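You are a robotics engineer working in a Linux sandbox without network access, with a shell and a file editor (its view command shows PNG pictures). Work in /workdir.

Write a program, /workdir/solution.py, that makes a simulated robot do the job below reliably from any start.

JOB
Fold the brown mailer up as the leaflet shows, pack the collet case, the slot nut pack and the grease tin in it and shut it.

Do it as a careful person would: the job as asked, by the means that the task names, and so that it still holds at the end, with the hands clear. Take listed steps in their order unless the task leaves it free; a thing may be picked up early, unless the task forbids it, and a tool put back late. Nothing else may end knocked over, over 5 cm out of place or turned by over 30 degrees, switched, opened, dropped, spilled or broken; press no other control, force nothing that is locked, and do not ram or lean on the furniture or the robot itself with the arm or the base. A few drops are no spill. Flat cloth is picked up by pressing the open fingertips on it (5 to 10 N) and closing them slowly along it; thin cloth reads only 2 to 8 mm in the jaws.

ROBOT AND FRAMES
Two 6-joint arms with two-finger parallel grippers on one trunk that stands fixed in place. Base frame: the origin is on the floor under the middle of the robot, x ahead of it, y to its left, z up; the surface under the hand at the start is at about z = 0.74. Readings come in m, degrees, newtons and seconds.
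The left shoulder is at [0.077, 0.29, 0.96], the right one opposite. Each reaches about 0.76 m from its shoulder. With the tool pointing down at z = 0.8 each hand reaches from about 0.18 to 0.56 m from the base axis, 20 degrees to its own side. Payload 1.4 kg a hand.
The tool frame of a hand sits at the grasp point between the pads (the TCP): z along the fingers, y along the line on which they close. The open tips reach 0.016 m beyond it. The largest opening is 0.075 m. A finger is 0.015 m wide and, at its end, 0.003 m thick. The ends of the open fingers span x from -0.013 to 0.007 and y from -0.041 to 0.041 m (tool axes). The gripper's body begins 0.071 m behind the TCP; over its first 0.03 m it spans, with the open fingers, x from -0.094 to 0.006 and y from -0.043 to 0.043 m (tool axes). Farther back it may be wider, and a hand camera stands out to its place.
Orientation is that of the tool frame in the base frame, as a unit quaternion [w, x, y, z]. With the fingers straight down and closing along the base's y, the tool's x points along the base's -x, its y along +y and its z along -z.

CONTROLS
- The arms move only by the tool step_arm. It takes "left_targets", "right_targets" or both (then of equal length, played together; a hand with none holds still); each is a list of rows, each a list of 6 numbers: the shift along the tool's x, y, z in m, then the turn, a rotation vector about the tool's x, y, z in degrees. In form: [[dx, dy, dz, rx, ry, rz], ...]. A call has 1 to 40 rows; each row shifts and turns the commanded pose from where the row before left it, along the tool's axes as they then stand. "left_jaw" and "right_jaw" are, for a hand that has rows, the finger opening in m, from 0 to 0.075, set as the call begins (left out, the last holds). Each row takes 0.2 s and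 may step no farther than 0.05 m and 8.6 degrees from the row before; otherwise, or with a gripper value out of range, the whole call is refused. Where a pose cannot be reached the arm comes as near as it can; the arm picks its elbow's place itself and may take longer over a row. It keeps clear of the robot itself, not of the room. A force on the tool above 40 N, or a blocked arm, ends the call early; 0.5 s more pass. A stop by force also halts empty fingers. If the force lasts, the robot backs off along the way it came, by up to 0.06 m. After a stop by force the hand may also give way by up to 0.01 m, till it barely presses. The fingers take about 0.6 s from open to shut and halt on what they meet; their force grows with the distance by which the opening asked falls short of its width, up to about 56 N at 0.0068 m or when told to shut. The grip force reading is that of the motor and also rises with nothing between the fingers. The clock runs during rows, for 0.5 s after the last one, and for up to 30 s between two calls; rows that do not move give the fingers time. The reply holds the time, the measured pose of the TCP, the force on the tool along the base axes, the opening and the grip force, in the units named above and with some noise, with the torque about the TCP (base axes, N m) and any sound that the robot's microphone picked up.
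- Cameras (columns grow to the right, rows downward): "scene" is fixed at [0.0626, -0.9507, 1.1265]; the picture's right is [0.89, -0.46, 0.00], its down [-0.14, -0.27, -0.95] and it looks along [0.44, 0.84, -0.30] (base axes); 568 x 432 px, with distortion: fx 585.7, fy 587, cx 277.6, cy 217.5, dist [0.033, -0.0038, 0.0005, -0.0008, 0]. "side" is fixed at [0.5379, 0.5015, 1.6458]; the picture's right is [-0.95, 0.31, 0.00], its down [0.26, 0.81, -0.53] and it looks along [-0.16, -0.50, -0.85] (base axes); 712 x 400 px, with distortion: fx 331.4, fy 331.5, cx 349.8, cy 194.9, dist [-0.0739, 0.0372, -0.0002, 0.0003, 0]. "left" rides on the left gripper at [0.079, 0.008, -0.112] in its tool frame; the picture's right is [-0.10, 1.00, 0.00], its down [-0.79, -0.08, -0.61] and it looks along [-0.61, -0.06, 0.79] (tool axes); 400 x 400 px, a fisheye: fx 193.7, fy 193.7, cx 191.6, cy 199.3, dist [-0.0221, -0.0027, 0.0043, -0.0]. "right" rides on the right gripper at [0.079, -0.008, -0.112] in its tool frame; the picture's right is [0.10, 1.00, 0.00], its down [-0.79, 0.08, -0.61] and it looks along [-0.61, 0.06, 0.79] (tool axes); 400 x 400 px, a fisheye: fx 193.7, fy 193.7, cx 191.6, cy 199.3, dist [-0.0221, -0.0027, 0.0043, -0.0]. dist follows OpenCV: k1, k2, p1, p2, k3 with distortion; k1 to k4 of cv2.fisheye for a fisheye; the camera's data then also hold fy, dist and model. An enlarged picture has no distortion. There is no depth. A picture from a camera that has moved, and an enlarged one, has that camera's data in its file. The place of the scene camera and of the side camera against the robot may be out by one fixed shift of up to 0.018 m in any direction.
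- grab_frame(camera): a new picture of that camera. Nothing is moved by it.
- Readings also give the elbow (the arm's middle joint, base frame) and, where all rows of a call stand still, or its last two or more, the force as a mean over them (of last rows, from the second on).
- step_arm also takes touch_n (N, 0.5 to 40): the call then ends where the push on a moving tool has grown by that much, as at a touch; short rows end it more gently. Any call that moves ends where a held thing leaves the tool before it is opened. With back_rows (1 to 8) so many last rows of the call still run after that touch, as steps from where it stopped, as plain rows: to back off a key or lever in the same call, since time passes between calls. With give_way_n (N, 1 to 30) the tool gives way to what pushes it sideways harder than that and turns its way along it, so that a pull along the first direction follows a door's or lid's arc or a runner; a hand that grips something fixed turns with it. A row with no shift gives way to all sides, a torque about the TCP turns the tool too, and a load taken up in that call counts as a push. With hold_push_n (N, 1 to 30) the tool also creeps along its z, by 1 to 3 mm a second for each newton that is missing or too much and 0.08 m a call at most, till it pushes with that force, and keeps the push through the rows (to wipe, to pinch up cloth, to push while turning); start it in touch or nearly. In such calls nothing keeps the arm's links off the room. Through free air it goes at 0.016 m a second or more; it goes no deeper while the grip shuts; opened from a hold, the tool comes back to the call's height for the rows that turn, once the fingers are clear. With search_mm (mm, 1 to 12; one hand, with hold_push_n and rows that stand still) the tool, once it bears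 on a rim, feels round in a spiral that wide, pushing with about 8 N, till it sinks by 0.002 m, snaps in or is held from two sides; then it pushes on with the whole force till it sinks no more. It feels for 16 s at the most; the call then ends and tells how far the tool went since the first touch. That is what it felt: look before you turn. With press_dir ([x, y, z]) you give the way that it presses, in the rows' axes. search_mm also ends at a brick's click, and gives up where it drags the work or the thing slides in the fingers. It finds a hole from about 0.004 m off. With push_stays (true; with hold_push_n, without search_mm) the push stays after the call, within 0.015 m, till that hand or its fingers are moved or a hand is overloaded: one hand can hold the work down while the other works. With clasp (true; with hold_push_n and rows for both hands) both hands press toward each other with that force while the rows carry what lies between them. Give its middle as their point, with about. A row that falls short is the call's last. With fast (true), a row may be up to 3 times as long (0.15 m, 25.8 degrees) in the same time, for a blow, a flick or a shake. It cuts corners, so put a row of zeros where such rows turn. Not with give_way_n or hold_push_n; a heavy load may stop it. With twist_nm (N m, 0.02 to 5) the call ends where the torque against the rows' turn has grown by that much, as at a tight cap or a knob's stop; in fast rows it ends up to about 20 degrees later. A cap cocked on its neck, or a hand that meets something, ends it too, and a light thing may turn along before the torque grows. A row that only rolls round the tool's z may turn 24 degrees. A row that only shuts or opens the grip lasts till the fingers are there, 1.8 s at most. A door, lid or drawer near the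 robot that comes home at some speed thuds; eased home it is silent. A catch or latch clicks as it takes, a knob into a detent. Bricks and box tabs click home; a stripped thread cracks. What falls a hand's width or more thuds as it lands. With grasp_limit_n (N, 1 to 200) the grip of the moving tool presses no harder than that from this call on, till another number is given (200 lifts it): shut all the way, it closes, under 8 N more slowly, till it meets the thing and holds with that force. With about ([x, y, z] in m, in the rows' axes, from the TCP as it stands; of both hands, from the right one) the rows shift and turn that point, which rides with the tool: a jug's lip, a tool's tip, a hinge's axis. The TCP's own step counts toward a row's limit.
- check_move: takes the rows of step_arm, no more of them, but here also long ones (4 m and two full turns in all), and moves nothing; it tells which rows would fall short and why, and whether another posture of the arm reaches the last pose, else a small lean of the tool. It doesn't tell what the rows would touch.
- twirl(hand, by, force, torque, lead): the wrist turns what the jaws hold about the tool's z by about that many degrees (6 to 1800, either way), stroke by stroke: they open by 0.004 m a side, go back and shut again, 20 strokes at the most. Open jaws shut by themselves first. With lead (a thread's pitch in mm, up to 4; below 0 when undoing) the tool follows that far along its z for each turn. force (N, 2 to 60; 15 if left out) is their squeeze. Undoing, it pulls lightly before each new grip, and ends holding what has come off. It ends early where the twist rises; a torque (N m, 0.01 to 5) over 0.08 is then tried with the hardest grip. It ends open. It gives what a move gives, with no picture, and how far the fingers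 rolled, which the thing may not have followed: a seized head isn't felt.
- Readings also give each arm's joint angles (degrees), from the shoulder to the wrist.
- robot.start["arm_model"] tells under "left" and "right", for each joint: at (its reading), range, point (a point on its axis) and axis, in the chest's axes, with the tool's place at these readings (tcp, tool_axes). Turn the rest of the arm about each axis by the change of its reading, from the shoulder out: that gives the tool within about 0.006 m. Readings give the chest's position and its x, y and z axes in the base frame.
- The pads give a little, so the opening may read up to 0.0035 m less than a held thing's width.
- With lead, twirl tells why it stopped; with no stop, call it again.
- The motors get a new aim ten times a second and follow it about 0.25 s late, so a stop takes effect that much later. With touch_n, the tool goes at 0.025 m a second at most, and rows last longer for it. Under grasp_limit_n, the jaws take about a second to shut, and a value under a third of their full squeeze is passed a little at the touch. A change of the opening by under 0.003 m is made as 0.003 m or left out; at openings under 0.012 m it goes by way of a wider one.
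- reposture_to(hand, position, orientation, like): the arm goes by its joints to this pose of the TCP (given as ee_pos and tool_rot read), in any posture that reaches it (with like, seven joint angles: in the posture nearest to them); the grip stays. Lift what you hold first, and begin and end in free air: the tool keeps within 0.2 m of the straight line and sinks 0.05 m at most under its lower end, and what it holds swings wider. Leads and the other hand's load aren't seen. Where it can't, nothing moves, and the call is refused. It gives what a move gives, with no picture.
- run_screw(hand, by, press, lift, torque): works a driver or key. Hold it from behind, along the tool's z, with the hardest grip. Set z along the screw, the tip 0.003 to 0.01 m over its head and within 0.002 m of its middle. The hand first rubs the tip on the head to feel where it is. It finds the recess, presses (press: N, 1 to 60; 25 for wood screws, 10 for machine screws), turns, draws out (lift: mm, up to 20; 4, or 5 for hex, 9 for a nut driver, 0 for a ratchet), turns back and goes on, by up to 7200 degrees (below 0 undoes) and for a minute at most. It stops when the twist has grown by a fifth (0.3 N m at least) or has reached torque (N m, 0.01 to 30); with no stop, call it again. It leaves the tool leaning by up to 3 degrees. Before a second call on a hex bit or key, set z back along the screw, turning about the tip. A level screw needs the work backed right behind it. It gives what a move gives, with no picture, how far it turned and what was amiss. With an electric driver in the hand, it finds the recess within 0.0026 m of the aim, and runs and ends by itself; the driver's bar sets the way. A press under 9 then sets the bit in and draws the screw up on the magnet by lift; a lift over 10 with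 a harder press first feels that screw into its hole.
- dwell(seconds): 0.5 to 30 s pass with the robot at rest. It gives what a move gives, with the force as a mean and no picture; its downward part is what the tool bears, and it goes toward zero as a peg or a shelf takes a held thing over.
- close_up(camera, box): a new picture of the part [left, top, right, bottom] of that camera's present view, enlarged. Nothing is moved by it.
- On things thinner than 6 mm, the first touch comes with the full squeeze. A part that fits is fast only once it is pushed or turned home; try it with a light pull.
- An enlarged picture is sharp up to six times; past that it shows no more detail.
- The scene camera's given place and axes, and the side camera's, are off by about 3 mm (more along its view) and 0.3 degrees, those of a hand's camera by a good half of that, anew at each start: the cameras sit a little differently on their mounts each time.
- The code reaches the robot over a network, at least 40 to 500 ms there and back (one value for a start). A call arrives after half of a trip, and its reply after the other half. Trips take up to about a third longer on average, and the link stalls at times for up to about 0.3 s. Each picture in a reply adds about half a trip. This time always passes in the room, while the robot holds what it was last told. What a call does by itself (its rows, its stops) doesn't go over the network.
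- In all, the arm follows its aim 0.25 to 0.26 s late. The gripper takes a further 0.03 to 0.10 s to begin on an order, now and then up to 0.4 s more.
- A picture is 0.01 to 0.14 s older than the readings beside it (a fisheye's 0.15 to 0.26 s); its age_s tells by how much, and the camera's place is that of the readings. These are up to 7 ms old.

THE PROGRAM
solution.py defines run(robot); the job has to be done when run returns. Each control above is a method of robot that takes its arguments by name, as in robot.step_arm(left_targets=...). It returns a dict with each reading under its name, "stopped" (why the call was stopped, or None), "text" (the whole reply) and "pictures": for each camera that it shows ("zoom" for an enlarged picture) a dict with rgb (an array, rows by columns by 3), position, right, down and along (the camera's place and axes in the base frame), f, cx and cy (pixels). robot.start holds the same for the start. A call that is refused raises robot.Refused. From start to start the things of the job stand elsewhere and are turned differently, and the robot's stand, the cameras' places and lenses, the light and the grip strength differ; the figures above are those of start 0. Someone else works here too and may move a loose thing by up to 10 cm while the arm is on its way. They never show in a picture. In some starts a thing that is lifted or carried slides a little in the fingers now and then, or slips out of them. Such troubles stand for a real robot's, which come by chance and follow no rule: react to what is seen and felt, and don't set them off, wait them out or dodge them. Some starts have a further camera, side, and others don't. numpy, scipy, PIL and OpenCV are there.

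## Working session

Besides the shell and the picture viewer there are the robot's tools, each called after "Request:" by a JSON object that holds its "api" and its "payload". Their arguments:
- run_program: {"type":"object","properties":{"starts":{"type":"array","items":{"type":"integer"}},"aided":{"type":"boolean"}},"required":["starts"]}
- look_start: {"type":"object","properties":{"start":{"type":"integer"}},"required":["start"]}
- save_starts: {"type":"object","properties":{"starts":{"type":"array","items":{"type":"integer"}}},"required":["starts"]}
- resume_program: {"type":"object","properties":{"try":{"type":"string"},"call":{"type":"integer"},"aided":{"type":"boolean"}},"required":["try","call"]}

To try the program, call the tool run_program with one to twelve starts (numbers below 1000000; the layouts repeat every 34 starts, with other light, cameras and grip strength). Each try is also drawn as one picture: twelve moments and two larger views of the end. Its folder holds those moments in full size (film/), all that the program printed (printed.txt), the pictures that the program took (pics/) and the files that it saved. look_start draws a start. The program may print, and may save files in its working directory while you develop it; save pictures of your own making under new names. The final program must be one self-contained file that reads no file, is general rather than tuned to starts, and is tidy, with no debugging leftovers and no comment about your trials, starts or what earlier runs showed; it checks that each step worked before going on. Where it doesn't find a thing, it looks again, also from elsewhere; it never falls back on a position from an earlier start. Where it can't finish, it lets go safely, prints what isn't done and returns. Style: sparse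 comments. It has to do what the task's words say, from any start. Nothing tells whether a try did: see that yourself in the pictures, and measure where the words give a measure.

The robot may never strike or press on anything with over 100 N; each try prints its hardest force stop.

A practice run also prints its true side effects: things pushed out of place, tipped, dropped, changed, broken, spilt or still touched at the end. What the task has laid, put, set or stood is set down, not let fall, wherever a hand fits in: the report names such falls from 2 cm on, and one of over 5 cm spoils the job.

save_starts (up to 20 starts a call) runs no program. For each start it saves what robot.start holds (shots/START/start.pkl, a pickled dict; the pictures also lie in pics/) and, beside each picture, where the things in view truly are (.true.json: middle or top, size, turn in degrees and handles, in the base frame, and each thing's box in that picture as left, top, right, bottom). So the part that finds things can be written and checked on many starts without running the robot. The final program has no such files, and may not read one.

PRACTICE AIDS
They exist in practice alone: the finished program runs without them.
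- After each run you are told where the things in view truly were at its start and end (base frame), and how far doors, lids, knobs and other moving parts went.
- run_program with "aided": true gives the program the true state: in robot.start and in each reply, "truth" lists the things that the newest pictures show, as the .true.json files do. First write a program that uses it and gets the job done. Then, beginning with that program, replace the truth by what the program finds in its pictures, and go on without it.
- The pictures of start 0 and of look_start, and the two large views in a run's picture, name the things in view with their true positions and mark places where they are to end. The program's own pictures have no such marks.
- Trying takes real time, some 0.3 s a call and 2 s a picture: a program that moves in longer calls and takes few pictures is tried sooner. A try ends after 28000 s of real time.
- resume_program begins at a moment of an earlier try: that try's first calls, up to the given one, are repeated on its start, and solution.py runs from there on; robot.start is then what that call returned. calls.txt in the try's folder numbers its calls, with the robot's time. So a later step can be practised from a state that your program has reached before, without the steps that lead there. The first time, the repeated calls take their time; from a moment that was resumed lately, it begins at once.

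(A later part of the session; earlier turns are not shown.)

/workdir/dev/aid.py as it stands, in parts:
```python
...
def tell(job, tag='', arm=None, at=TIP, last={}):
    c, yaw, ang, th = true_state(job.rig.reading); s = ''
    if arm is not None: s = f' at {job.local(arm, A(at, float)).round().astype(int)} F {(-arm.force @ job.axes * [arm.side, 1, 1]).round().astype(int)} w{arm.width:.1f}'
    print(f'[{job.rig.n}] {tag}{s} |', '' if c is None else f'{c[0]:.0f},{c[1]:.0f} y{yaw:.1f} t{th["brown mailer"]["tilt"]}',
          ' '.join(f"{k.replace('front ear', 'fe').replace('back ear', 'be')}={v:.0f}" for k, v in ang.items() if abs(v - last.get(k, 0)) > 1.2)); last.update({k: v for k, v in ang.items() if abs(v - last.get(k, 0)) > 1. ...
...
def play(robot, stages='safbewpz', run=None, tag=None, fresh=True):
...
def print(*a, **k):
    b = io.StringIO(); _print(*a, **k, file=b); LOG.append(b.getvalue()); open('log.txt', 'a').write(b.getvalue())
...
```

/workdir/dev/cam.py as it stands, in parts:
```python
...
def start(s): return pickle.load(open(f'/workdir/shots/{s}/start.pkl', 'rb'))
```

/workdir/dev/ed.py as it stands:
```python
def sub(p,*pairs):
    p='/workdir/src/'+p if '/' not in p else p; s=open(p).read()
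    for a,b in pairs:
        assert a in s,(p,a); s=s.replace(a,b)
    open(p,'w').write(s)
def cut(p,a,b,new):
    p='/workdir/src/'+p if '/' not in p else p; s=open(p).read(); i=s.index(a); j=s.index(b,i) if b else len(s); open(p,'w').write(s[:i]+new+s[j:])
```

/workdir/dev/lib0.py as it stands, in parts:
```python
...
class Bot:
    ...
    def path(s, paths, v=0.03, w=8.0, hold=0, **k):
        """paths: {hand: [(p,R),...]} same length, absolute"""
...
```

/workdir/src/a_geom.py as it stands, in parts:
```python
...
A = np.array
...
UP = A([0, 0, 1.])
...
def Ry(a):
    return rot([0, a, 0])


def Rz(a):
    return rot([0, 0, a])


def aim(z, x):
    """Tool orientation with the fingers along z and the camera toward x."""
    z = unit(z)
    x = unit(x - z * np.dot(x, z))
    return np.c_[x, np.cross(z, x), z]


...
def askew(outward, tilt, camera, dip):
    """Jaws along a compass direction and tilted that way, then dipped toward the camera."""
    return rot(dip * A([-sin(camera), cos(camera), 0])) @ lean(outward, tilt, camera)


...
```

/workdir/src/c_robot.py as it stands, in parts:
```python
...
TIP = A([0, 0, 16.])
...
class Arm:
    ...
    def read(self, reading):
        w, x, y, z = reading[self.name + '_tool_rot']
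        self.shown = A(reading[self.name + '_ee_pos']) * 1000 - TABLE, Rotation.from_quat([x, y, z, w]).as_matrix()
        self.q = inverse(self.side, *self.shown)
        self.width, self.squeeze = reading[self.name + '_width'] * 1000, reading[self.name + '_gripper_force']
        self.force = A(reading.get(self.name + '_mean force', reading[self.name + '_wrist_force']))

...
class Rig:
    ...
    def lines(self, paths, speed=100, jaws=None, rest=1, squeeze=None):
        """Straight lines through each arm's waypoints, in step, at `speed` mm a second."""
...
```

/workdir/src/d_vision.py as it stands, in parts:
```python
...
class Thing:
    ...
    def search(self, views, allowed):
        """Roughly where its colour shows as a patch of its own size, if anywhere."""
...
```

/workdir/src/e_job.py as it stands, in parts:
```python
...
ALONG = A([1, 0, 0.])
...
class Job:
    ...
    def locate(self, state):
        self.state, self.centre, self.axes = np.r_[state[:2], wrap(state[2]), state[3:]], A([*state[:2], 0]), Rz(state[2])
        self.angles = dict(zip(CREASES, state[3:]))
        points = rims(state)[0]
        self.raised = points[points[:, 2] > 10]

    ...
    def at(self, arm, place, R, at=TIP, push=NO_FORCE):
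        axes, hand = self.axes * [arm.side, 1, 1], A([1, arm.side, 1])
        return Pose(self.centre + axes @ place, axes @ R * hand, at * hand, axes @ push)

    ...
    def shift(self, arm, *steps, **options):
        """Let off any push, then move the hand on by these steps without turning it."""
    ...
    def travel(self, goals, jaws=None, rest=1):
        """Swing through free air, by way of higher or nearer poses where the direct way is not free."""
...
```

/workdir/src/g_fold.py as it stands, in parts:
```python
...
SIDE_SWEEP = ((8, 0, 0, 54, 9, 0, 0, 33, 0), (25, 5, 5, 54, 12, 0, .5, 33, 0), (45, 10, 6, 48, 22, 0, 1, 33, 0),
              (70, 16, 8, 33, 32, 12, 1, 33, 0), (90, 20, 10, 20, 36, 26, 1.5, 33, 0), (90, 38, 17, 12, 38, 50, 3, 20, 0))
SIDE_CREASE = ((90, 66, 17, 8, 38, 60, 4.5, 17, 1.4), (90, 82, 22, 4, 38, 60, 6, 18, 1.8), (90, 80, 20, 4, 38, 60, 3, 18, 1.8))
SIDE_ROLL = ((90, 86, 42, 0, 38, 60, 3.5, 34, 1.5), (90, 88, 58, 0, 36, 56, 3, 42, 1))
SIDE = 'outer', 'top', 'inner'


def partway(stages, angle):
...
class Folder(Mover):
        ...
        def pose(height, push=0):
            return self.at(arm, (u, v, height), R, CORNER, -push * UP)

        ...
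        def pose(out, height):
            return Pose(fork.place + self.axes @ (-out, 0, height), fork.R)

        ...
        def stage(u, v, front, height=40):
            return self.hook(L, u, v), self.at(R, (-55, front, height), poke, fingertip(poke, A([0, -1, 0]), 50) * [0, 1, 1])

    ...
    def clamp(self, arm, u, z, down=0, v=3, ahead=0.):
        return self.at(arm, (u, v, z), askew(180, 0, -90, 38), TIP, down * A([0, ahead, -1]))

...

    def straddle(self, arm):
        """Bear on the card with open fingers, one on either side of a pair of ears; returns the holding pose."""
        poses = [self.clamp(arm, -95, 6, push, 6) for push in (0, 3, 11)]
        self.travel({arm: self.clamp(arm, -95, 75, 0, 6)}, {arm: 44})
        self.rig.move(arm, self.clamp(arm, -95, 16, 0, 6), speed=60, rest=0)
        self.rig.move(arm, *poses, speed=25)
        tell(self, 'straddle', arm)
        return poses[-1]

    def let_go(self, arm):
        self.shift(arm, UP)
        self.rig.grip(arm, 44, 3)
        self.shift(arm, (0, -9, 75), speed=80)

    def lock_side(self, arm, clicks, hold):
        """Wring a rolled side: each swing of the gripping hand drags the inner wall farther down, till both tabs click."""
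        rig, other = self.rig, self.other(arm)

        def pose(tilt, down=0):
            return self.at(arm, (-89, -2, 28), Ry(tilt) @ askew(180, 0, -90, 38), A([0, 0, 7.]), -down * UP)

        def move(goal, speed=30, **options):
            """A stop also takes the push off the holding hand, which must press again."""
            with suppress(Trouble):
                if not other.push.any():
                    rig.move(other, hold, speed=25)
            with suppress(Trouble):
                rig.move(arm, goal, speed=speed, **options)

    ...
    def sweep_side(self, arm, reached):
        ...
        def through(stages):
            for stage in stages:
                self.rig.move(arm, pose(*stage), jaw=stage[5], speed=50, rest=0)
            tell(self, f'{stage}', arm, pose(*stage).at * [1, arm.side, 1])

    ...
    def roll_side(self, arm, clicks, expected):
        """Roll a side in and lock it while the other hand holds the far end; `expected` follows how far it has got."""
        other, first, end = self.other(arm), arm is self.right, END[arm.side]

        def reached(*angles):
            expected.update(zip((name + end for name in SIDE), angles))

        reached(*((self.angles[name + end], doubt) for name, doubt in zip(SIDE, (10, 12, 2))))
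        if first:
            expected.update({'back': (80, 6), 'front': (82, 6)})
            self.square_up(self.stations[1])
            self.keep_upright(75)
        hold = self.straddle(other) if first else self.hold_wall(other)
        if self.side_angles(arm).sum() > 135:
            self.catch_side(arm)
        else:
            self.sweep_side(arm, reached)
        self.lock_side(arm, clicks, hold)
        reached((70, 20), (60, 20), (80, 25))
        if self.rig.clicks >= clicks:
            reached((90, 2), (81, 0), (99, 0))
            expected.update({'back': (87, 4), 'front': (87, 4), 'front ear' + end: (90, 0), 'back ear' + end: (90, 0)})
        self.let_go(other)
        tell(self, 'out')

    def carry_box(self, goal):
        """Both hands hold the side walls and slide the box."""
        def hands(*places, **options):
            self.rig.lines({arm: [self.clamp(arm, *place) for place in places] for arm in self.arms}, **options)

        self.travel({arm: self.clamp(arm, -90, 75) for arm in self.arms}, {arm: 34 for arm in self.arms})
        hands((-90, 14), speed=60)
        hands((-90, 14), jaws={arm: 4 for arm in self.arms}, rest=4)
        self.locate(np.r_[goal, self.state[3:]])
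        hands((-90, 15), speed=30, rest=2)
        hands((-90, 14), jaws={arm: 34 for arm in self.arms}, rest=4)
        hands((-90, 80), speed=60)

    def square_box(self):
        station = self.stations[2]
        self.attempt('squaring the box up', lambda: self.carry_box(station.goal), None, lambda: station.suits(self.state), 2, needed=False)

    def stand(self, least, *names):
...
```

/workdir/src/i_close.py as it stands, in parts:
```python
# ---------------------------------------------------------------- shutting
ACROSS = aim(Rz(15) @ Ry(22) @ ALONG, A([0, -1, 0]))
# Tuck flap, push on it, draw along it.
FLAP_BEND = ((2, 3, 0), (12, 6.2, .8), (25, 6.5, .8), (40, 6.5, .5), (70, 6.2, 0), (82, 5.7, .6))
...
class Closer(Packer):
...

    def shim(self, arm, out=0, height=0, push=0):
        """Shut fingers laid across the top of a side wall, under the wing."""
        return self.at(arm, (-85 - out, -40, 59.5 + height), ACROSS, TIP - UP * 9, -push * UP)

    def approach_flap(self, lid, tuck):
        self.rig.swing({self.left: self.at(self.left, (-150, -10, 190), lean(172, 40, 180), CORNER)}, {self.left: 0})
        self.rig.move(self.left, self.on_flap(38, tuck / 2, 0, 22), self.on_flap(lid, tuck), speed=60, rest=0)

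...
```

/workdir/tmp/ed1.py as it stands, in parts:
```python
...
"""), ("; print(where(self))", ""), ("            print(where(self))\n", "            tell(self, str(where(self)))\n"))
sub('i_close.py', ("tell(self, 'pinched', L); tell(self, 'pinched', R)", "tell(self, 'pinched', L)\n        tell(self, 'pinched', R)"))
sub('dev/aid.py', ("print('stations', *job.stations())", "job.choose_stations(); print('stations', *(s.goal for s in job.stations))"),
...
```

```bash
cd /workdir; cat src/d_vision.py | sed -n 1,200p; cat dev/lock.py
```

```text
# ---------------------------------------------------------------- seeing
def climb(score, x, steps, halvings=4):
    """Pattern search for the highest score."""
    x = A(x, float)
    best = score(x)
    for moves in np.diag(A(steps, float))[np.flatnonzero(steps)] * .5 ** np.arange(halvings)[:, None, None]:
        for _ in range(8):
            before = best
            for move in (*moves, *-moves):
                value = score(x + move)
                if value > best:
                    x, best = x + move, value
            if best == before:
                break
    return x, best


def trace(outline, spacing):
    """Points along a closed outline, each with its outward normal."""
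    points = []
    for a, b in zip(A(outline, float), np.roll(outline, -1, 0)):
        n = 1 + int(np.linalg.norm(b - a) / spacing)
        points += [(*(a + (b - a) * k / n), *unit((b - a)[::-1] * (1, -1)), k > 0) for k in range(n)]
    return A(points)


class View:
    """A hand camera's picture: its true pose, and its pixels sorted by colour."""

    def __init__(self, arm, picture):
        self.arm, self.q, self.way, self.lens = arm, arm.q, arm.way, picture
        self.eye, self.axes = self.pose(arm.fix)
        rgb = picture['rgb'].astype('f4')
        self.warmth = rgb[..., 0] - rgb[..., 1]
        r, g, b = np.log(cv2.GaussianBlur(rgb, (0, 0), .7) + 8).transpose(2, 0, 1)
        # The green mat sets the white balance. In a camera's first picture it is the greenest large area.
        shades, greenness = np.dstack([r - g + .52, b - g + .23, g]), 2 * g - r - b
        if arm.balance is None:
            arm.balance = np.median(shades[greenness > np.percentile(greenness, 96) - .12], 0)
        mat = (abs(shades - arm.balance) < (.16, .2, .9)).all(2)
        red, blue, light = (shades - (np.median(shades[mat], 0) if mat.sum() > 2000 else arm.balance) - (.52, .23, 0)).transpose(2, 0, 1)
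        self.mat = (red < -.33) & (blue < -.05) & (light > -1.1)
        self.green = (red < -.13) & (blue < -.07) & (light > -1.1)
        glare = (rgb.max(2) > 245) & (rgb.min(2) > 180)
        self.card = (red > .05) & (red < .42) & (blue < -.13) & (light > -.9) & ~glare
        self.colours = {'red': (red > .5) & (light > -1.3), 'blue': (blue > .13) & (red < -.1) & (light > -1.7) & ~glare,
                        'white': (abs(red) < .13) & (abs(blue + .03) < .12) & (light > .22) | glare}
        self.mailer = self.card.astype('f4') - self.green

    def pose(self, fix):
        p, R = true_pose(self.arm.side, self.q, self.way, fix)
        return p + R @ (self.arm.mount[0] + fix[12:15]), R @ rot(fix[15:]) @ self.arm.mount[1]

    def pixels(self, points, nudge=np.zeros(6)):
        """Columns and rows at which world points appear, with the camera shifted and turned by `nudge`."""
        p = (points - self.eye - nudge[:3]) @ (rot(nudge[3:]) @ self.axes)
        r = np.hypot(p[..., 0], p[..., 1]) + 1e-9
        t, k = np.minimum(np.arctan2(r, p[..., 2]), 1.3), self.lens['dist']
        scale = t * np.polyval([*k[::-1], 1], t * t) / r
        return p[..., :2] * scale[..., None] * (self.lens['f'], self.lens['fy']) + (self.lens['cx'], self.lens['cy'])

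    def sample(self, image, pixels):
        return map_coordinates(image.astype('f4'), (pixels[..., 1], pixels[..., 0]), order=1)

    def stencil(self, polygons):
        mask = np.zeros(self.card.shape, 'u1')
        for polygon in polygons:
            cv2.fillPoly(mask, [(polygon * 16).astype('i4')], 1, shift=4)
        return mask

    def overlap(self, image, polygons):
        return image[self.stencil(polygons) > 0].sum()


RIMS = [trace(PANELS[name][3], 7) for name in NAMES]
OWNER = np.repeat(np.arange(len(NAMES)), [len(rim) for rim in RIMS])
CUTS = np.cumsum([len(rim) for rim in RIMS])[:-1]
RIM = np.vstack(RIMS)
# Corners, the thumb notch and the tabs give no clean edge.
CLEAN = (RIM[:, 4] > 0) & ~((abs(RIM[:, 0]) < 14) & (RIM[:, 1] < -100)) & ~((abs(RIM[:, 0]) > 203) & (abs(abs(RIM[:, 1]) - 27.5) < 14))
FACES = A([np.c_[RIM[:, :2] - RIM[:, 2:4] * inset, np.full(len(RIM), z)] for inset, z in ((0, HALF), (0, -HALF), (3, 0))])


def rims(state):
    """Points round every panel (both faces, and a little inside) for x, y, yaw and the crease angles."""
    turns, shifts = map(A, zip(*panel_frames(dict(zip(CREASES, state[3:]))).values()))
    return (np.einsum('nij,knj->kni', turns[OWNER], FACES) + shifts[OWNER]) @ Rz(state[2]).T + (*state[:2], 0)


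def panels(pixels):
    return np.split(pixels[0], CUTS) + np.split(pixels[1], CUTS)


def find_edges(view, pixels, reach):
    """Rim points on the silhouette, their normals, and how far out along these the card meets green."""
    along = np.roll(pixels[0], -1, 0) - pixels[0]
    normal = along[:, ::-1] * (1, -1) / (np.linalg.norm(along, axis=1)[:, None] + 1e-9)
    depth = (pixels * normal).sum(2)
    normal *= np.where(depth[0] + depth[1] > 2 * depth[2], 1, -1)[:, None]
    face = (pixels[:2] * normal).sum(2).argmax(0)
    point = pixels[face, np.arange(len(face))]
    stencil = view.stencil(panels(pixels))
    index = np.flatnonzero(CLEAN & (view.sample(stencil, point + 2.5 * normal) + view.sample(stencil, point + 5 * normal) < .1))
    offsets = np.arange(-reach - 2.5, reach + 2.6, .5)
    line = point[index, None] + normal[index, None] * offsets[:, None]
    warmth, card, green = (view.sample(image, line) for image in (view.warmth, view.card, view.green))
    drop = (warmth[:, 3:-7] - warmth[:, 7:-3]) * (card[:, :-10] > .5) * (green[:, 10:] > .5)
    row, at = np.arange(len(index)), drop[:, 1:-1].argmax(1) + 1
    before, peak, after = (drop[row, at + k] for k in (-1, 0, 1))
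    found = peak > 7
    offset = offsets[5 + at] + .25 * np.clip((before - after) / np.minimum(before - 2 * peak + after, -1e-6), -1, 1)
    return (face[index[found]], index[found]), normal[index[found]], offset[found]


def fit_edges(views, draw, x, prior, spread, reaches=(8, 5, 3, 2, 2)):
    """Bend the parameters x, of which draw() gives the rim pixels in each view, to the edges seen."""
    x, free = A(x, float), np.flatnonzero(spread)
    stiff = 1 / A(spread, float)[free] ** 2
    for reach in reaches:
        pixels, moved = draw(x), [draw(x + step) for step in np.eye(len(x))[free] * .1]
        slopes, offsets = [], []
        for k, view in enumerate(views):
            pick, normal, offset = find_edges(view, pixels[k], reach)
            slopes.append(A([((m[k][pick] - pixels[k][pick]) * normal).sum(1) / .1 for m in moved]).T)
            offsets.append(offset)
        J, offset, step = np.vstack(slopes), np.concatenate(offsets), np.zeros(len(free))
        for _ in range(8):
            weight = (4 / reach) ** 2 / (1 + ((offset - J @ step) / (reach / 5)) ** 2)
            information = (J.T * weight) @ J + np.diag(stiff)
            step = np.linalg.solve(information, (J.T * weight) @ offset + stiff * (prior - x)[free])
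        x[free] += step
    return x, information, int((abs(offset - J @ step) < .7).sum())


def misfit(views, pixels):
    """Share of the drawn mailer that shows green."""
    drawn = [cv2.erode(view.stencil(panels(p)), np.ones((4, 4))) > 0 for view, p in zip(views, pixels)]
    green, card = (sum(image[mask].sum() for image, mask in zip(images, drawn))
                   for images in ([v.green for v in views], [v.card for v in views]))
    return green / (green + card + 1)


def fit_mailer(views, guess, spread, before):
    """The mailer's state that best explains the views, and the share of it that they contradict."""
    def draw(state):
        points = rims(state)
        return [view.pixels(points) for view in views]

    def score(state):
        fit = sum(view.overlap(view.mailer, panels(pixels)) for view, pixels in zip(views, draw(state)))
        return fit - 8 * (((state - guess) / np.maximum(spread, 1)) ** 2).sum()

    steps = np.where(spread >= 4, spread, 0)
    state = climb(score, guess, steps * (np.arange(len(guess)) < 3), 2)[0]
    # A crease that was worked may have stayed as it was, or lie anywhere short of its aim.
    guess = guess.copy()
    for k in 3 + np.flatnonzero((np.maximum(guess, before) > 25)[3:] & (steps >= 8)[3:]):
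        angles, scores = (*np.linspace(guess[k], 0, 5), before[k]), []
        for angle in angles:
            guess[k] = state[k] = angle
            scores.append(score(state) - 100 * bool(scores))
        guess[k] = state[k] = angles[np.argmax(scores)]
    state = fit_edges(views, draw, climb(score, state, steps, 3)[0], guess, spread)[0]
    return state, misfit(views, draw(state))


def fit_camera(view, points):
    """Shift and turn that bring a view into line with the flat mailer, and their information matrix."""
    def draw(nudge):
        return [view.pixels(points, nudge)]

    nudge = climb(lambda x: view.overlap(view.mailer, panels(draw(x)[0])), np.zeros(6), (0, 0, 12, 3, 3, 3), 3)[0]
    nudge, information, count = fit_edges([view], draw, nudge, np.zeros(6), (25, 25, 25, 6, 6, 6), (14, 10, 6, 4, 3, 2, 2))
    return nudge, information, count > 50 and misfit([view], draw(nudge)) < .04


def calibrate(views, state):
    """Find each arm's offsets, and the flat mailer's place, from views of it; returns the views that agree."""
    points, sights, arms = rims(state), [], list(dict.fromkeys(view.arm for view in views))
    for view in views:
        nudge, information, good = fit_camera(view, points)
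        if good:
            scatter = np.linalg.inv(information) + np.diag([.5] * 3 + [.08] * 3) ** 2
            sights.append((view, view.eye + nudge[:3], rot(nudge[3:]) @ view.axes, np.linalg.inv(np.linalg.cholesky(scatter))))
    spread = np.r_[[60, 60, 15], np.tile([1.5] * 5 + [3, 4, 4, 8] + [1] * 3 + [2] * 3 + [.25] * 3, len(arms))]
    middle = A([*state[:2], 0])

    def errors(x):
        fixes, turn, out = dict(zip(arms, x[3:].reshape(-1, 18))), Rz(x[2]), []
        for view, eye, axes, weight in sights:
            p, R = view.pose(fixes[view.arm])
            error = weight @ np.r_[turn.T @ (p - middle - (*x[:2], 0)) + middle - eye, rotvec(turn.T @ R @ axes.T)]
            out.append(error / (1 + error @ error / 30) ** .25)
        return np.concatenate([*out, x / spread])

    fit = least_squares(errors, np.r_[np.zeros(3), np.concatenate([arm.fix for arm in arms])], x_scale=spread, max_nfev=20)
    for arm, fix in zip(arms, fit.x[3:].reshape(-1, 18)):
        arm.fix = fix
import sys,glob,re
for f in sorted(glob.glob(f'/workdir/runs/{sys.argv[1]}_*/log.txt'), key=lambda f:int(re.search(r'start(\d+)',f)[1])):
    L=open(f).read().split('\n'); out=''; st={}; on=False; last=99
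    for l in L:
        if '|' in l:
            for k,v in re.findall(r'(\w+)=(-?\d+)(?![/\d])',l.split('|')[1]): st[k]=int(v)
        if l.startswith('== saved e'): on=True; out+=f"[F{st.get('front')} B{st.get('back')} e{st.get('feR')},{st.get('beR')},{st.get('feL')},{st.get('beL')}]"
        if l.startswith('== saved w'): break
        if not on: continue
        m=re.search(r'wring (-?\d+) at .* w([\d.]+)',l)
        if m:
            t=int(m[1])
            if t<=last: out+=f' w{m[2]}'
            out+='.'; last=t
        if 'straddle' in l: out+=' |S'; last=99
        if 'wall held' in l: out+=' |H'; last=99
        if 'caught' in l and not out.endswith('c'): out+='c'
        if 'click' in l: out+='K'*l.count('click')
        if 'passed its limit' in l and l.startswith('  ['): out+='!'+re.search(r'\((\w)',l)[1]
        if 'leant' in l: out+='(leant)'
        if 'short' in l: out+='(s)'
        if ' out |' in l: out+=f" F{st.get('front')}B{st.get('back')}"
    print(f.split('/')[3][9:], out)
```

```bash
cd /workdir; cp -r src tmp/src_139; grep -n "clamp(" src/*.py | cut -c1-170; cat dev/ed.py; cat dev/off.py; ls dev; cat src/a_geom.py | sed -n 95,153p
```

```text
src/g_fold.py:226:    def clamp(self, arm, u, z, down=0, v=3, ahead=0.):
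src/g_fold.py:231:        hold = self.clamp(arm, -90, 14, 9)
src/g_fold.py:232:        self.travel({arm: self.clamp(arm, -90, 75)}, {arm: 34})
src/g_fold.py:233:        self.rig.move(arm, self.clamp(arm, -90, 14), speed=60)
src/g_fold.py:234:        self.rig.move(arm, self.clamp(arm, -90, 14), jaw=3, rest=4)
src/g_fold.py:241:        poses = [self.clamp(arm, -95, 6, push, 6) for push in (0, 3, 11)]
src/g_fold.py:242:        self.travel({arm: self.clamp(arm, -95, 75, 0, 6)}, {arm: 44})
src/g_fold.py:243:        self.rig.move(arm, self.clamp(arm, -95, 16, 0, 6), speed=60, rest=0)
src/g_fold.py:268:        move(self.clamp(arm, -80, 18), jaw=32, rest=2)
src/g_fold.py:284:        move(self.clamp(arm, -89, 18), jaw=60, rest=2)
src/g_fold.py:285:        move(self.clamp(arm, -89, 75), 60)
src/g_fold.py:355:            self.rig.lines({arm: [self.clamp(arm, *place) for place in places] for arm in self.arms}, **options)
src/g_fold.py:357:        self.travel({arm: self.clamp(arm, -90, 75) for arm in self.arms}, {arm: 34 for arm in self.arms})
def sub(p,*pairs):
    p='/workdir/src/'+p if '/' not in p else p; s=open(p).read()
    for a,b in pairs:
        assert a in s,(p,a); s=s.replace(a,b)
    open(p,'w').write(s)
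def cut(p,a,b,new):
    p='/workdir/src/'+p if '/' not in p else p; s=open(p).read(); i=s.index(a); j=s.index(b,i) if b else len(s); open(p,'w').write(s[:i]+new+s[j:])
exec(open('/workdir/dev/v2.py').read())
def tell(*a, **k): pass
class FakeRig(Rig):
    def __init__(s): pass
def job_from(run, tag):
    d = pickle.load(open(f'/workdir/runs/{run}/state_{tag}.pkl', 'rb'))
    class R0: start = pickle.load(open('/workdir/shots/9/start.pkl', 'rb'))
    job = Closer(R0)
    for o, v in zip([*job.arms, *job.things], d['arms'] + d['things']): o.__dict__.update(v)
    job.bench = Bench.__new__(Bench); job.bench.__dict__.update(d['bench']); job.__dict__.update(d['rest']); job.locate(job.state); job.choose_stations()
    return job
aid.py
b.sh
cam.py
dry.py
e1.py
e2.py
e3.py
e4.py
ed.py
geo.py
lib0.py
lock.py
lock2.py
mk.sh
model.py
mont.py
off.py
p.sh
q.sh
strip.py
sum.py
v.py
v2.py
x1.py
x2.py
x3.py
x4.py
x5.py
x6.py
x7.py
x8.py
x9.py
def inverse(side, p, R):
    """Joint angles for a tool pose; out of reach, the third is below its range."""
    w = p - R @ WRIST - [60, 300 * side, 220]
    turn = np.degrees(np.arctan2(w[1], w[0]))
    M = Rz(-turn) @ R @ FLANGE.T
    pitch = np.arctan2(-M[2, 0], M[0, 0])
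    r, z = np.hypot(w[0], w[1]) - 20 - 74 * np.cos(pitch), w[2] + 74 * np.sin(pitch)
    upper, lower = 264, np.hypot(245, 60)
    c = (r * r + z * z - upper ** 2 - lower ** 2) / (2 * upper * lower)
    elbow = np.arccos(np.clip(c, -1, 1))
    q2 = np.arctan2(r, z) - np.arctan2(lower * np.sin(elbow), upper + lower * np.cos(elbow))
    q3 = elbow + np.arctan2(60, 245)
    q = np.degrees([0, q2, q3, pitch - q2 - q3 + np.pi / 2, np.pi / 2 + side * np.arcsin(np.clip(M[1, 0], -1, 1)),
                    -side * np.arctan2(-M[1, 2], M[1, 1])])
    q[0] = -side * turn
    if c > 1:
        q[2] -= 20 * (c - 1)
    return q


def in_range(side, q, at):
    """Joint angles with the wrist's within their ranges; the others keep the tool point `at` in its place."""
    p, R = forward(side, q)[:2]
    place, q = p + R @ at, np.r_[q[:3], np.clip(q, LOW, HIGH)[3:]]
    for _ in range(3):
        p, R, points, axes = forward(side, q)
        miss = place - p - R @ at
        if miss @ miss > .01:
            q[:3] += np.degrees(np.linalg.lstsq(np.cross(axes, p + R @ at - points)[:3].T, miss, rcond=.05)[0])
    return q


def leeway(q):
    """Degrees left to the nearest joint limit or to the stretched arm."""
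    return min((q - LOW).min(), (HIGH - q).min(), q[2] - 24)


def hull(side, q, jaw):
    """Centres and radii of spheres that cover the fingers, the gripper, its camera and the wrist."""
    p, R, points, axes = forward(side, q)
    half = A([(0, jaw / 2, 10, 8), (-18, jaw / 2 + 4, -8, 10), (-45, jaw / 2 + 5, -26, 12), (-82, 34, -62, 22), (-10, 32, -70, 18)])
    hand = np.vstack([half, half * (1, -1, 1, 1), (81, 8 * side, -122, 26), (-44, 0, -125, 36)])
    wrist = points[4], points[4] + side * axes[4] * 80, points[3], (2 * points[3] + points[2]) / 3
    return np.vstack([p + hand[:, :3] @ R.T, wrist]), np.r_[hand[:, 3], 42, 52, 48, 36]


def lean(toward, tilt, camera):
    """Fingers down, the wrist tilted toward one compass angle and the camera turned toward another."""
    return rot(tilt * A([-sin(toward), cos(toward), 0])) @ Rz(camera + 180) @ DOWN


def askew(outward, tilt, camera, dip):
    """Jaws along a compass direction and tilted that way, then dipped toward the camera."""
    return rot(dip * A([-sin(camera), cos(camera), 0])) @ lean(outward, tilt, camera)


def fingertip(R, way, jaw):
    """Lower corner of the pad of that finger which lies toward `way`."""
    return A([6, np.sign(R[:, 1] @ way) * jaw / 2, 16])
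```

```bash
cd /workdir; python3 - <<'E'
import sys; sys.path.insert(0,'dev')
from ed import *
cut('g_fold.py','    def clamp(self','    def straddle(self','''    def clamp(self, arm, u, z, down=0, v=3, inward=0):
        return self.at(arm, (u, v, z), askew(180, 0, -90, 38), TIP, A([inward, 0, -down]))

    def shim(self, arm, out=0, height=0, push=0, v=-40):
        """Shut fingers laid across the top of a side wall."""
        return self.at(arm, (-85 - out, v, 59.5 + height), ACROSS, TIP - UP * 9, -push * UP)

    def hold_wall(self, arm):
        """Bear on the top of a locked side, which also seats its tabs; returns the holding pose."""
        poses = [self.shim(arm, 0, 0, push, 0) for push in (0, 3, 15)]
        self.travel({arm: self.shim(arm, 15, 35, 0, 0)}, {arm: 0})
        self.rig.move(arm, self.shim(arm, 0, 8, 0, 0), speed=60, rest=0)
        self.rig.move(arm, *poses, speed=25)
        tell(self, 'wall held', arm, TIP - UP * 9)
        return poses[-1]

''')
cut('g_fold.py','    def let_go(self, arm):','    def lock_side','')
sub('g_fold.py',("        self.let_go(other)\n","        self.shift(other, (0, -9, 75), speed=80)\n"),
("SIDE = 'outer', 'top', 'inner'\n","SIDE = 'outer', 'top', 'inner'\nACROSS = aim(Rz(15) @ Ry(22) @ ALONG, A([0, -1, 0]))\n"))
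cut('g_fold.py','    def carry_box(self','    def square_box','''    def carry_box(self, goal):
        """Clasp the box by its outer walls and slide it; gripping a wall would draw its tabs."""
        def hands(*places, **options):
            self.rig.lines({arm: [self.clamp(arm, *place) for place in places] for arm in self.arms}, **options)

        self.travel({arm: self.clamp(arm, -92, 75) for arm in self.arms}, {arm: 34 for arm in self.arms})
        hands((-92, 14), speed=60)
        hands((-90, 14), jaws={arm: 20 for arm in self.arms}, rest=3)
        hands((-85, 14, 0, 3, 1), (-85, 14, 0, 3, 5), speed=25)
        tell(self, 'clasped', self.left)
        tell(self, 'clasped', self.right)
        self.locate(np.r_[goal, self.state[3:]])
        hands((-85, 14, 0, 3, 5), speed=30, rest=2)
        hands((-85, 14), (-90, 14), (-90, 80), speed=50)
        tell(self, 'carried')

''')
sub('i_close.py',("ACROSS = aim(Rz(15) @ Ry(22) @ ALONG, A([0, -1, 0]))\n",""))
cut('i_close.py','    def shim(self','    def approach_flap','')
E
cat > dev/x1.py <<'E'
def run(robot): play(robot, 'w', '139_start226', 'e')
E
dev/b.sh dev/x1.py
```

```text
ok
```

Request:
{"api": "resume_program", "payload": {"try": "139_start226", "call": 205, "aided": true}}

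```text
start 226: the program ran to its end; ended at 1168 s after 353 calls; force stops 0; side effects: none; picture: runs/140_start226/film.png
truly, at the start (base frame, m): brown mailer middle [0.352, 0.064, 0.741], turned -93.0 degrees; collet case middle [0.297, -0.332, 0.75], turned 36.0 degrees; brown mailer inside top [0.356, 0.064, 0.743], turned -93.0 degrees; slot nut pack middle [0.28, -0.158, 0.751], turned -6.0 degrees; grease tin middle [0.47, 0.343, 0.749], turned 100.0 degrees; brown mailer right inner wall middle [0.344, -0.115, 0.741], turned to 0.0 degrees (shut 90.0, open 0.0); brown mailer right wall top middle [0.345, -0.085, 0.741], turned to 0.0 degrees (shut 90.0, open 0.0); brown mailer right outer wall middle [0.347, -0.056, 0.741], turned to -0.0 degrees (shut 90.0, open 0.0); brown mailer right back ear middle [0.426, -0.053, 0.741], turned to 0.0 degrees (shut 90.0, open 0.0); leaflet middle [0.52, -0.313, 0.873], turned -111.0 degrees; brown mailer right front ear middle [0.268, -0.046, 0.741], turned to -0.0 degrees (shut 90.0, open 0.0); brown mailer left front ear middle [0.278, 0.181, 0.741], turned to -0.0 degrees (shut 90.0, open 0.0); brown mailer right lid wing middle [0.508, -0.044, 0.741], turned to 0.0 degrees (shut 90.0, open 0.0); brown mailer left outer wall middle [0.357, 0.184, 0.741], turned to -0.0 degrees (shut 90.0, open 0.0); brown mailer left wall top middle [0.359, 0.214, 0.741], turned to 0.0 degrees (shut 90.0, open 0.0); brown mailer front wall middle [0.272, 0.068, 0.741], turned to 0.0 degrees (shut 90.0, open 0.0)
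truly, at the end (base frame, m): brown mailer middle [0.373, 0.091, 0.741], turned -97.0 degrees; collet case middle [0.297, -0.332, 0.75], turned 36.0 degrees; brown mailer inside top [0.377, 0.09, 0.743], turned -97.0 degrees; slot nut pack middle [0.262, -0.214, 0.751], turned 70.0 degrees; grease tin middle [0.526, 0.382, 0.749], turned 100.0 degrees; brown mailer right lid wing middle [0.436, -0.018, 0.846], turned to -0.9 degrees (shut 90.0, open 0.0); brown mailer left lid wing middle [0.459, 0.183, 0.846], turned to 2.8 degrees (shut 90.0, open 0.0); brown mailer left inner wall middle [0.39, 0.237, 0.788], turned to -15.1 degrees (shut 90.0, open 0.0); brown mailer tuck flap middle [0.463, 0.08, 0.918], turned to 0.1 degrees (shut 90.0, open 0.0); brown mailer right inner wall middle [0.357, -0.043, 0.778], turned to 69.2 degrees (shut 90.0, open 0.0); brown mailer right back ear middle [0.399, -0.012, 0.771], turned to 68.0 degrees (shut 90.0, open 0.0); brown mailer left wall top middle [0.39, 0.234, 0.759], turned to 82.3 degrees (shut 90.0, open 0.0); brown mailer right wall top middle [0.355, -0.056, 0.754], turned to 43.7 degrees (shut 90.0, open 0.0); brown mailer lid middle [0.448, 0.082, 0.845], turned to -0.2 degrees (shut 90.0, open 0.0); brown mailer left back ear middle [0.42, 0.18, 0.771], turned to 79.6 degrees (shut 90.0, open 0.0); brown mailer right outer wall middle [0.359, -0.028, 0.746], turned to 10.4 degrees (shut 90.0, open 0.0)
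truly, parts that move: brown mailer right inner wall turns from 90 (shut) to 0 (open) degrees: 0 at the start, -0.2 to 119.6 on the way, 69.2 at the end; brown mailer right wall top turns from 90 (shut) to 0 (open) degrees: 0 at the start, -0.2 to 80 on the way, 43.7 at the end; brown mailer right outer wall turns from 90 (shut) to 0 (open) degrees: -0 at the start, -3.7 to 90.5 on the way, 10.4 at the end; brown mailer right back ear turns from 90 (shut) to 0 (open) degrees: 0 at the start, -1.3 to 133.8 on the way, 68 at the end; brown mailer right front ear turns from 90 (shut) to 0 (open) degrees: -0 at the start, -10.3 to 143.4 on the way, 69.4 at the end; brown mailer left front ear turns from 90 (shut) to 0 (open) degrees: -0 at the start, -5.6 to 146.5 on the way, 81.6 at the end; brown mailer right lid wing turns from 90 (shut) to 0 (open) degrees: 0 at the start, -3.6 to 1.4 on the way, -0.9 at the end; brown mailer left outer wall turns from 90 (shut) to 0 (open) degrees: -0 at the start, -0.6 to 52.5 on the way, 15.4 at the end
[558] seen [369.2  97.6 -96.2] err [-3.8  6.6  0.6] topL=82/-7 innerL=-15/77 beR=68/90 outerR=10/80 topR=44/81 innerR=69/99
FAILED Trouble('rolling a side wall in failed') [('fold_sides', 1703), ('attempt', 961)]
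[558]  | 373,91 y-96.7 t0 topL=82 outerR=10 topR=44
```

```bash
cd /workdir; cat runs/140_start226/log.txt | grep -v near | cut -c1-170 | sed -n 8,75p
```

```text
[231] let go | 374,99 y-91.0 t0 outerR=0 topR=14 innerR=6
[235] under at [-190   -2    5] F [ 1  1 -1] w32.0 | 374,99 y-91.0 t0 
[236] scooped | 374,99 y-90.8 t0 outerR=16
[243] (90, 38, 17, 12, 38, 50, 3, 20, 0) at [-60  -3  81] F [ 1  2 -3] w49.9 | 374,99 y-90.9 t0 back=76 feR=90 beR=92 outerR=90 topR=41 innerR=19
[246] (90, 80, 20, 4, 38, 60, 3, 18, 1.8) at [-58  -4  57] F [-1  0 -2] w59.9 | 374,99 y-90.9 t0 feR=88 beR=88 outerR=84 topR=70 innerR=33
[248] (90, 88, 58, 0, 36, 56, 3, 42, 1) at [-59  -3  24] F [-1  1 -2] w56.2 | 374,99 y-90.9 t0 beR=89 outerR=88 topR=59 innerR=84
[252] wring -16 at [-90  -1  19] F [ -2   1 -16] w16.0 | 374,99 y-90.9 t0 back=79 feR=89 outerR=89 topR=58 innerR=111
[253] wring -8 at [-92   0  18] F [ -4   0 -15] w10.1 | 374,99 y-90.9 t0 back=80 topR=61 innerR=117
[254] wring -3 at [-92   0  18] F [  0   0 -15] w8.6 | 374,99 y-90.9 t0 topR=62
[255] wring 2 at [-91  -1  18] F [  5   3 -15] w8.6 | 374,99 y-90.9 t0 beR=90
[256] wring 7 at [-91  -1  18] F [  7   3 -16] w10.0 | 374,99 y-90.9 t0 topR=66 innerR=114
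[257] wring 11 at [-91  -1  17] F [ 11   5 -16] w12.1 | 374,99 y-90.9 t0 topR=68 innerR=112
[262] wring -8 at [-91   1  19] F [ -6  -4 -12] w10.9 | 374,98 y-90.9 t0 topR=61 innerR=117
[263] wring -3 at [-91   2  19] F [  0   0 -14] w8.6 | 374,98 y-90.9 t0 topR=66 innerR=114
[264] wring 2 at [-91   2  19] F [  4   1 -16] w8.6 | 374,98 y-90.9 t0 back=82
[265] wring 7 at [-91   2  19] F [  8   3 -16] w10.1 | 374,98 y-90.9 t0 topR=70 innerR=110
[266] wring 11 at [-92   2  19] F [ 10   3 -15] w12.0 | 374,98 y-90.9 t0 topR=73 innerR=107
[271] wring -8 at [-92   0  19] F [ -6  -5 -10] w10.9 | 373,97 y-91.4 t0 topR=63 innerR=115
[272] wring -3 at [-92   1  19] F [  1   0 -14] w8.6 | 373,97 y-91.4 t0 topR=70 innerR=110
[273] wring 2 at [-92   1  19] F [  5   1 -16] w8.6 | 373,97 y-91.2 t0 topR=71
[274] wring 7 at [-92   1  19] F [  8   4 -16] w10.0 | 373,97 y-91.2 t0 topR=75 innerR=106
[275] wring 11 at [-93   1  19] F [  9   4 -16] w12.4 | 373,97 y-91.4 t0 topR=79 innerR=102
[280] wring -16 at [-91   2  18] F [ -4  -2 -16] w15.4 | 373,97 y-91.4 t0 topR=68 innerR=104
[281] wring -8 at [-91   1  18] F [  0   0 -13] w11.8 | 373,97 y-91.4 t0 topR=71
[282] wring -3 at [-93   2  17] F [  0   0 -14] w8.6 | 373,97 y-91.4 t0 innerR=109
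[283] wring 2 at [-92   2  17] F [  4   2 -14] w8.6 | 373,97 y-91.4 t0 topR=72 innerR=108
[284] wring 7 at [-92   2  17] F [ 10   3 -16] w10.1 | 373,97 y-91.4 t0 topR=76 innerR=104
  [285] text: heard: click, click
[285] wring 11 at [-92   2  17] F [ 10   5 -16] w12.4 | 373,97 y-91.6 t0 topR=80 innerR=100
[291] out | 373,97 y-91.5 t0 back=79 feR=85 beR=79 outerR=52 topR=44 innerR=70
[298] seen [368.9 104.5 -91.5] err [-4.1  7.5  0.1] beR=79/90 outerR=52/90 topR=44/81 innerR=70/99
[302] wall held at [-80   0  59] F [ -3   0 -13] w0.0 | 373,97 y-91.5 t0 beR=90 outerR=59 topR=35 innerR=82
[306] prised 30 r42/54 at [-187   -3   21] F [3 1 1] w52.0 | 372,86 y-91.7 t0 back=85 outerL=7 topL=6 innerL=5 beR=114 outerR=69 topR=40 innerR=77
[307] prised 55 r49/54 at [-178   -3   40] F [5 0 0] w52.1 | 372,86 y-91.7 t0 outerL=10 topL=14 innerL=13
[308] let go | 372,86 y-91.9 t0 topL=-0 innerL=-0 wingR=-2 topR=42 innerR=75
[314] under at [-188   -4    7] F [ 0 -1  0] w31.7 | 372,86 y-91.7 t0 back=86 outerL=0 beR=112 topR=44 innerR=74
[315] scooped | 372,86 y-91.9 t0 wingR=-3 outerR=68
[322] (90, 38, 17, 12, 38, 50, 3, 20, 0) at [-73 -16  66] F [ 1  0 -1] w50.0 | 372,86 y-91.7 t0 front=84 beR=110 topR=46
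[325] (90, 80, 20, 4, 38, 60, 3, 18, 1.8) at [-72 -18  46] F [0 0 1] w60.0 | 372,86 y-91.7 t0 feL=80
[327] (90, 88, 58, 0, 36, 56, 3, 42, 1) at [-73 -14  13] F [0 2 0] w56.0 | 372,86 y-91.7 t0 back=88
[331] wring -16 at [-90   2  21] F [ -3  -2 -10] w5.6 | 372,86 y-91.8 t0 feL=74 beL=76 beR=87 topR=44 innerR=76
[337] out | 372,86 y-91.6 t0 back=80 feL=73 beR=79 wingR=-1 innerR=70
[342] seen [367.5  92.8 -91.4] err [-4.5  6.8  0.4] beL=76/82 topL=-0/10 innerL=-0/-16 beR=79/90 outerR=52/89 topR=44/81 innerR=70/99
[346] wall held at [-81   0  59] F [ -2   0 -13] w0.0 | 372,86 y-91.9 t0 beR=90 outerR=58 topR=35 innerR=82
[350] prised 27 r49/54 at [-194   -5   23] F [5 1 1] w52.0 | 371,82 y-91.5 t0 front=83 back=83 outerL=5 topL=8 innerL=7 beR=97 outerR=61 innerR=83
[351] prised 71 r42/54 at [-164   -6   40] F [2 1 0] w51.4 | 372,81 y-91.9 t0 outerL=1 topL=-1 innerL=-0 beR=100 outerR=63
[352] let go | 372,81 y-91.9 t0 wingL=3
rolling a side wall in: the finger slips off the edge
[363] seen [367.3  86.2 -91.9] err [-3.7  7.2  0.4] beL=76/82 topL=-1/9 innerL=-0/-16 beR=79/90 outerR=43/81 topR=42/81 innerR=70/99
[367] wall held at [-83  -1  59] F [ -1  -1 -13] w0.0 | 371,79 y-92.1 t0 back=79 feR=84 beR=87 outerR=46 topR=43 innerR=77
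[371] prised 27 r51/54 at [-195   -2   23] F [7 0 0] w52.0 | 371,78 y-92.3 t0 back=81 outerL=4 topL=9 innerL=9 feR=86 beR=93 outerR=48 innerR=78
[372] prised 57 r51/54 at [-179   -3   43] F [ 4  0 -2] w51.8 | 371,78 y-92.2 t0 outerL=-0 topL=35 innerL=18
[373] let go | 371,78 y-92.1 t0 topL=12 innerL=4 beR=94
[379] under at [-189   -4    3] F [1 0 1] w32.5 | 371,77 y-92.3 t0 front=85 back=84 feR=88 beR=96 innerR=80
[380] scooped | 371,77 y-92.4 t1 outerL=8 topL=18 innerL=6 feR=92 beR=100 outerR=50 topR=40 innerR=82
[387] (90, 38, 17, 12, 38, 50, 3, 20, 0) at [-73 -16  64] F [ 1  1 -1] w50.2 | 371,76 y-92.4 t0 feL=75 topL=35 innerL=4 feR=94
[390] (90, 80, 20, 4, 38, 60, 3, 18, 1.8) at [-72 -19  44] F [1 0 0] w60.1 | 371,76 y-92.4 t0 
[392] (90, 88, 58, 0, 36, 56, 3, 42, 1) at [-72 -13  12] F [ 0  0 -1] w56.2 | 371,76 y-92.4 t0 
[396] wring -16 at [-94   5  17] F [-3 -3 -8] w4.8 | 371,85 y-93.8 t0 front=89 back=85 feL=93 beL=78 feR=85 beR=89 outerR=41 innerR=83
[402] out | 371,85 y-94.0 t0 front=83 back=80 feL=87 beL=64 topR=42 innerR=70
[407] seen [367.2  92.  -93.4] err [-3.8  7.   0.5] beL=64/82 outerL=8/12 topL=34/-4 innerL=4/42 beR=79/90 outerR=41/75 topR=42/80 innerR=70/99
[411] wall held at [-84   0  58] F [ -1  -1 -14] w0.0 | 371,85 y-93.8 t0 beR=82 topR=45 innerR=76
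[415] under at [-189   -3    4] F [ 1 -1  1] w31.8 | 371,85 y-93.8 t0 back=81 outerL=10 topL=36 innerL=6 beR=85 outerR=40 innerR=77
[416] scooped | 371,85 y-93.8 t0 front=85 back=83 outerL=7 topL=26 innerL=4 feR=83 beR=88 innerR=78
[423] (90, 38, 17, 12, 38, 50, 3, 20, 0) at [-72 -16  65] F [ 1  0 -1] w50.0 | 371,85 y-93.8 t0 front=86 back=84 outerL=9 topL=35 feR=85 beR=91 innerR=80
[426] (90, 80, 20, 4, 38, 60, 3, 18, 1.8) at [-72 -18  46] F [0 0 1] w60.0 | 371,85 y-93.8 t0 
[428] (90, 88, 58, 0, 36, 56, 3, 42, 1) at [-72 -12  14] F [ 0  1 -1] w56.0 | 371,85 y-93.8 t0 
[432] wring -16 at [-99   4  16] F [ -2  -2 -10] w4.6 | 370,97 y-96.5 t0 front=92 back=91 feL=93 outerL=5 feR=80 beR=80 outerR=7 topR=53 innerR=92
```

```bash
cd /workdir; cat > dev/lock3.py <<'E'
import sys,glob,re
for run in sys.argv[1:]:
  for f in sorted(glob.glob(f'/workdir/runs/{run}_*/log.txt'), key=lambda f:int(re.search(r'start(\d+)',f)[1])):
    L=open(f).read().split('\n'); out=''; st={}; side='R'; mx=0; n=0
    for l in L:
        if '|' in l:
            for k,v in re.findall(r'(\w+)=(-?\d+)(?![/\d])',l.split('|')[1]): st[k]=int(v)
        g=lambda k: st.get(k+side)
        if 'straddle' in l: side='R'; mx=n=0
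        if 'wall held' in l: side='L'; mx=n=0
        if '(90, 80, 20' in l: out+=f" |{side} F{st.get('front')}B{st.get('back')} u{re.search(r'at .( *-?\d+)',l)[1]} {g('top')}/{g('inner')}"
        if '(90, 88, 58' in l: out+=f" {g('top')}/{g('inner')}"
        if 'wring' in l: mx=max(mx,g('inner')); n+=1
        if ' out |' in l and n: out+=f" n{n} mx{mx} -> F{st.get('front')}B{st.get('back')} {g('top')}/{g('inner')}"; n=0
        if l.startswith('== saved w'): out+=f" = {st.get('topR')} {st.get('topL')}"
    print(f.split('/')[3][9:], out)
E
python3 dev/lock3.py 138 139
```

```text
170  |R F84B80 u-63 79/23 76/69 n6 mx110 -> F88B88 73/106 |L F88B88 u-66 79/27 92/53 n6 mx100 -> F88B88 80/100 = 73 80
173  |R F83B78 u-59 77/23 70/76 n6 mx110 -> F88B88 72/107 |L F88B88 u-68 84/25 87/62 n6 mx103 -> F88B88 78/101 = 72 78
174  |R F83B76 u-62 70/36 62/82 n27 mx115 -> F88B88 74/106 |L F88B88 u-65 92/15 98/47 n11 mx110 -> F88B88 79/100 = 74 79
178  |R F83B76 u-60 73/27 62/81 n11 mx113 -> F88B88 72/106 |L F88B88 u-65 89/17 98/46 n6 mx68 -> F88B88 83/96 = 72 83
179  |R F82B77 u-65 66/27 64/78 n11 mx112 -> F88B88 75/104 |L F88B88 u-67 93/14 86/59 n11 mx109 -> F88B88 79/100 = 75 79
180  |R F82B79 u-63 75/21 72/72 n29 mx110 -> F88B88 80/100 |L F88B88 u-67 92/14 90/57 n5 mx99 -> F88B88 82/97 = 80 82
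181  |R F82B78 u-62 75/29 68/80 n11 mx110 -> F88B88 74/104 |L F88B88 u-65 90/14 94/51 n6 mx99 -> F88B88 81/99 = 74 81
182  |R F84B77 u-62 72/30 63/81 n16 mx115 -> F88B88 74/105 |L F88B88 u-64 90/18 98/49 n6 mx69 -> F88B88 85/94 = 74 85
183  |R F82B78 u-63 79/20 72/76 n10 mx110 -> F88B88 78/101 |L F88B88 u-66 87/22 85/63 n8 mx108 -> F88B88 82/99 = 78 82
184  |R F83B78 u-63 77/25 72/72 n11 mx110 -> F88B88 74/105 |L F88B88 u-68 92/14 98/49 n6 mx100 -> F88B88 80/100 = 74 80
185  |R F83B78 u-63 79/20 73/72 n11 mx110 -> F88B88 74/105 |L F88B88 u-67 84/21 98/48 n11 mx108 -> F88B88 80/99 = 74 80
186  |R F83B78 u-60 76/25 68/77 n11 mx110 -> F88B88 72/106 |L F88B88 u-66 90/16 98/49 n11 mx110 -> F88B88 80/99 = 72 80
205  |R F83B78 u-64 71/24 64/81 n11 mx113 -> F88B88 72/106 |L F88B88 u-67 90/16 98/49 n11 mx108 -> F88B88 78/101 = 72 78
206  |R F83B75 u-62 69/33 57/84 n22 mx118 -> F85B85 71/108 |L F85B85 u-67 90/14 96/51 n11 mx109 -> F85B85 78/101 = 71 78
208  |R F82B78 u-63 78/21 71/74 n22 mx110 -> F88B88 74/105 |L F88B88 u-65 92/14 98/48 n6 mx106 -> F88B88 81/99 = 74 81
209  |R F83B78 u-61 77/23 72/74 n11 mx111 -> F88B88 73/106 |L F88B88 u-67 90/17 93/54 n6 mx106 -> F88B88 80/99 = 73 80
210  |R F83B77 u-62 76/25 68/77 n11 mx110 -> F88B88 74/104 |L F88B88 u-66 92/13 98/50 n6 mx69 -> F88B88 82/97 = 74 82
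211  |R F83B80 u-62 75/29 70/74 n11 mx110 -> F88B88 72/107 |L F88B88 u-67 92/15 96/48 n6 mx70 -> F88B88 83/96 = 72 83
212 
226  |R F83B76 u-59 71/30 61/81 n22 mx117 -> F85B85 71/108 |L F85B85 u-66 89/14 96/47 n11 mx108 -> F88B87 76/103 = 44 76
227  |R F83B77 u-65 68/33 66/78 n32 mx116 -> F88B88 75/104 |L F88B88 u-67 90/10 98/48 n11 mx108 -> F88B88 79/100 = 75 79
229  |R F83B77 u-60 75/23 67/78 n10 mx110 -> F88B88 78/100 |L F88B88 u-67 91/10 84/57 n11 mx107 -> F88B88 78/100 = 78 78
232  |R F83B80 u-62 78/23 73/73 n11 mx110 -> F88B88 74/105 |L F88B88 u-66 92/15 98/47 n6 mx109 -> F88B88 82/98 = 74 82
235  |R F84B78 u-61 76/24 70/76 n11 mx110 -> F88B88 73/106 |L F88B88 u-68 91/17 88/63 n11 mx108 -> F88B88 78/101 = 73 78
```

```bash
cd /workdir; python3 - <<'E'
import sys; sys.path.insert(0,'dev')
from ed import *
cut('g_fold.py','              (70, 16, 8, 33, 32, 12','SIDE_ROLL =','''              (70, 16, 8, 33, 32, 12, 1, 33, 0), (90, 20, 10, 20, 36, 20, 1.5, 28, 0), (90, 38, 17, 8, 38, 20, 3, 24, 0))
SIDE_CREASE = ((90, 66, 17, -8, 38, 20, 4.5, 25, 1.4), (90, 86, 20, -18, 38, 20, 10, 26, 4), (90, 94, 20, -20, 38, 20, 18, 26, 8),
               (90, 80, 24, -20, 38, 20, 3, 26, 1.8), (90, 80, 26, -15, 38, 40, 3, 26, 1.8), (90, 80, 28, 0, 38, 60, 3, 28, 1.8))
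''')
sub('g_fold.py',("""                self.rig.move(arm, pose(*stage), jaw=stage[5], speed=50, rest=0)
            tell(self, f'{stage}', arm""","""                self.rig.move(arm, pose(*stage), jaw=stage[5], speed=50, rest=20 * (stage[6] > 15))
                tell(self, f'{stage}', arm"""))
E
cat > dev/x1.py <<'E'
_ls = Folder.lock_side
def ls(self, *a):
    _ls(self, *a); tell(self, 'end'); raise SystemExit
Folder.lock_side = ls
def run(robot): play(robot, 'w', '139_start226', 'e')
E
dev/b.sh dev/x1.py
```

```text
ok
```

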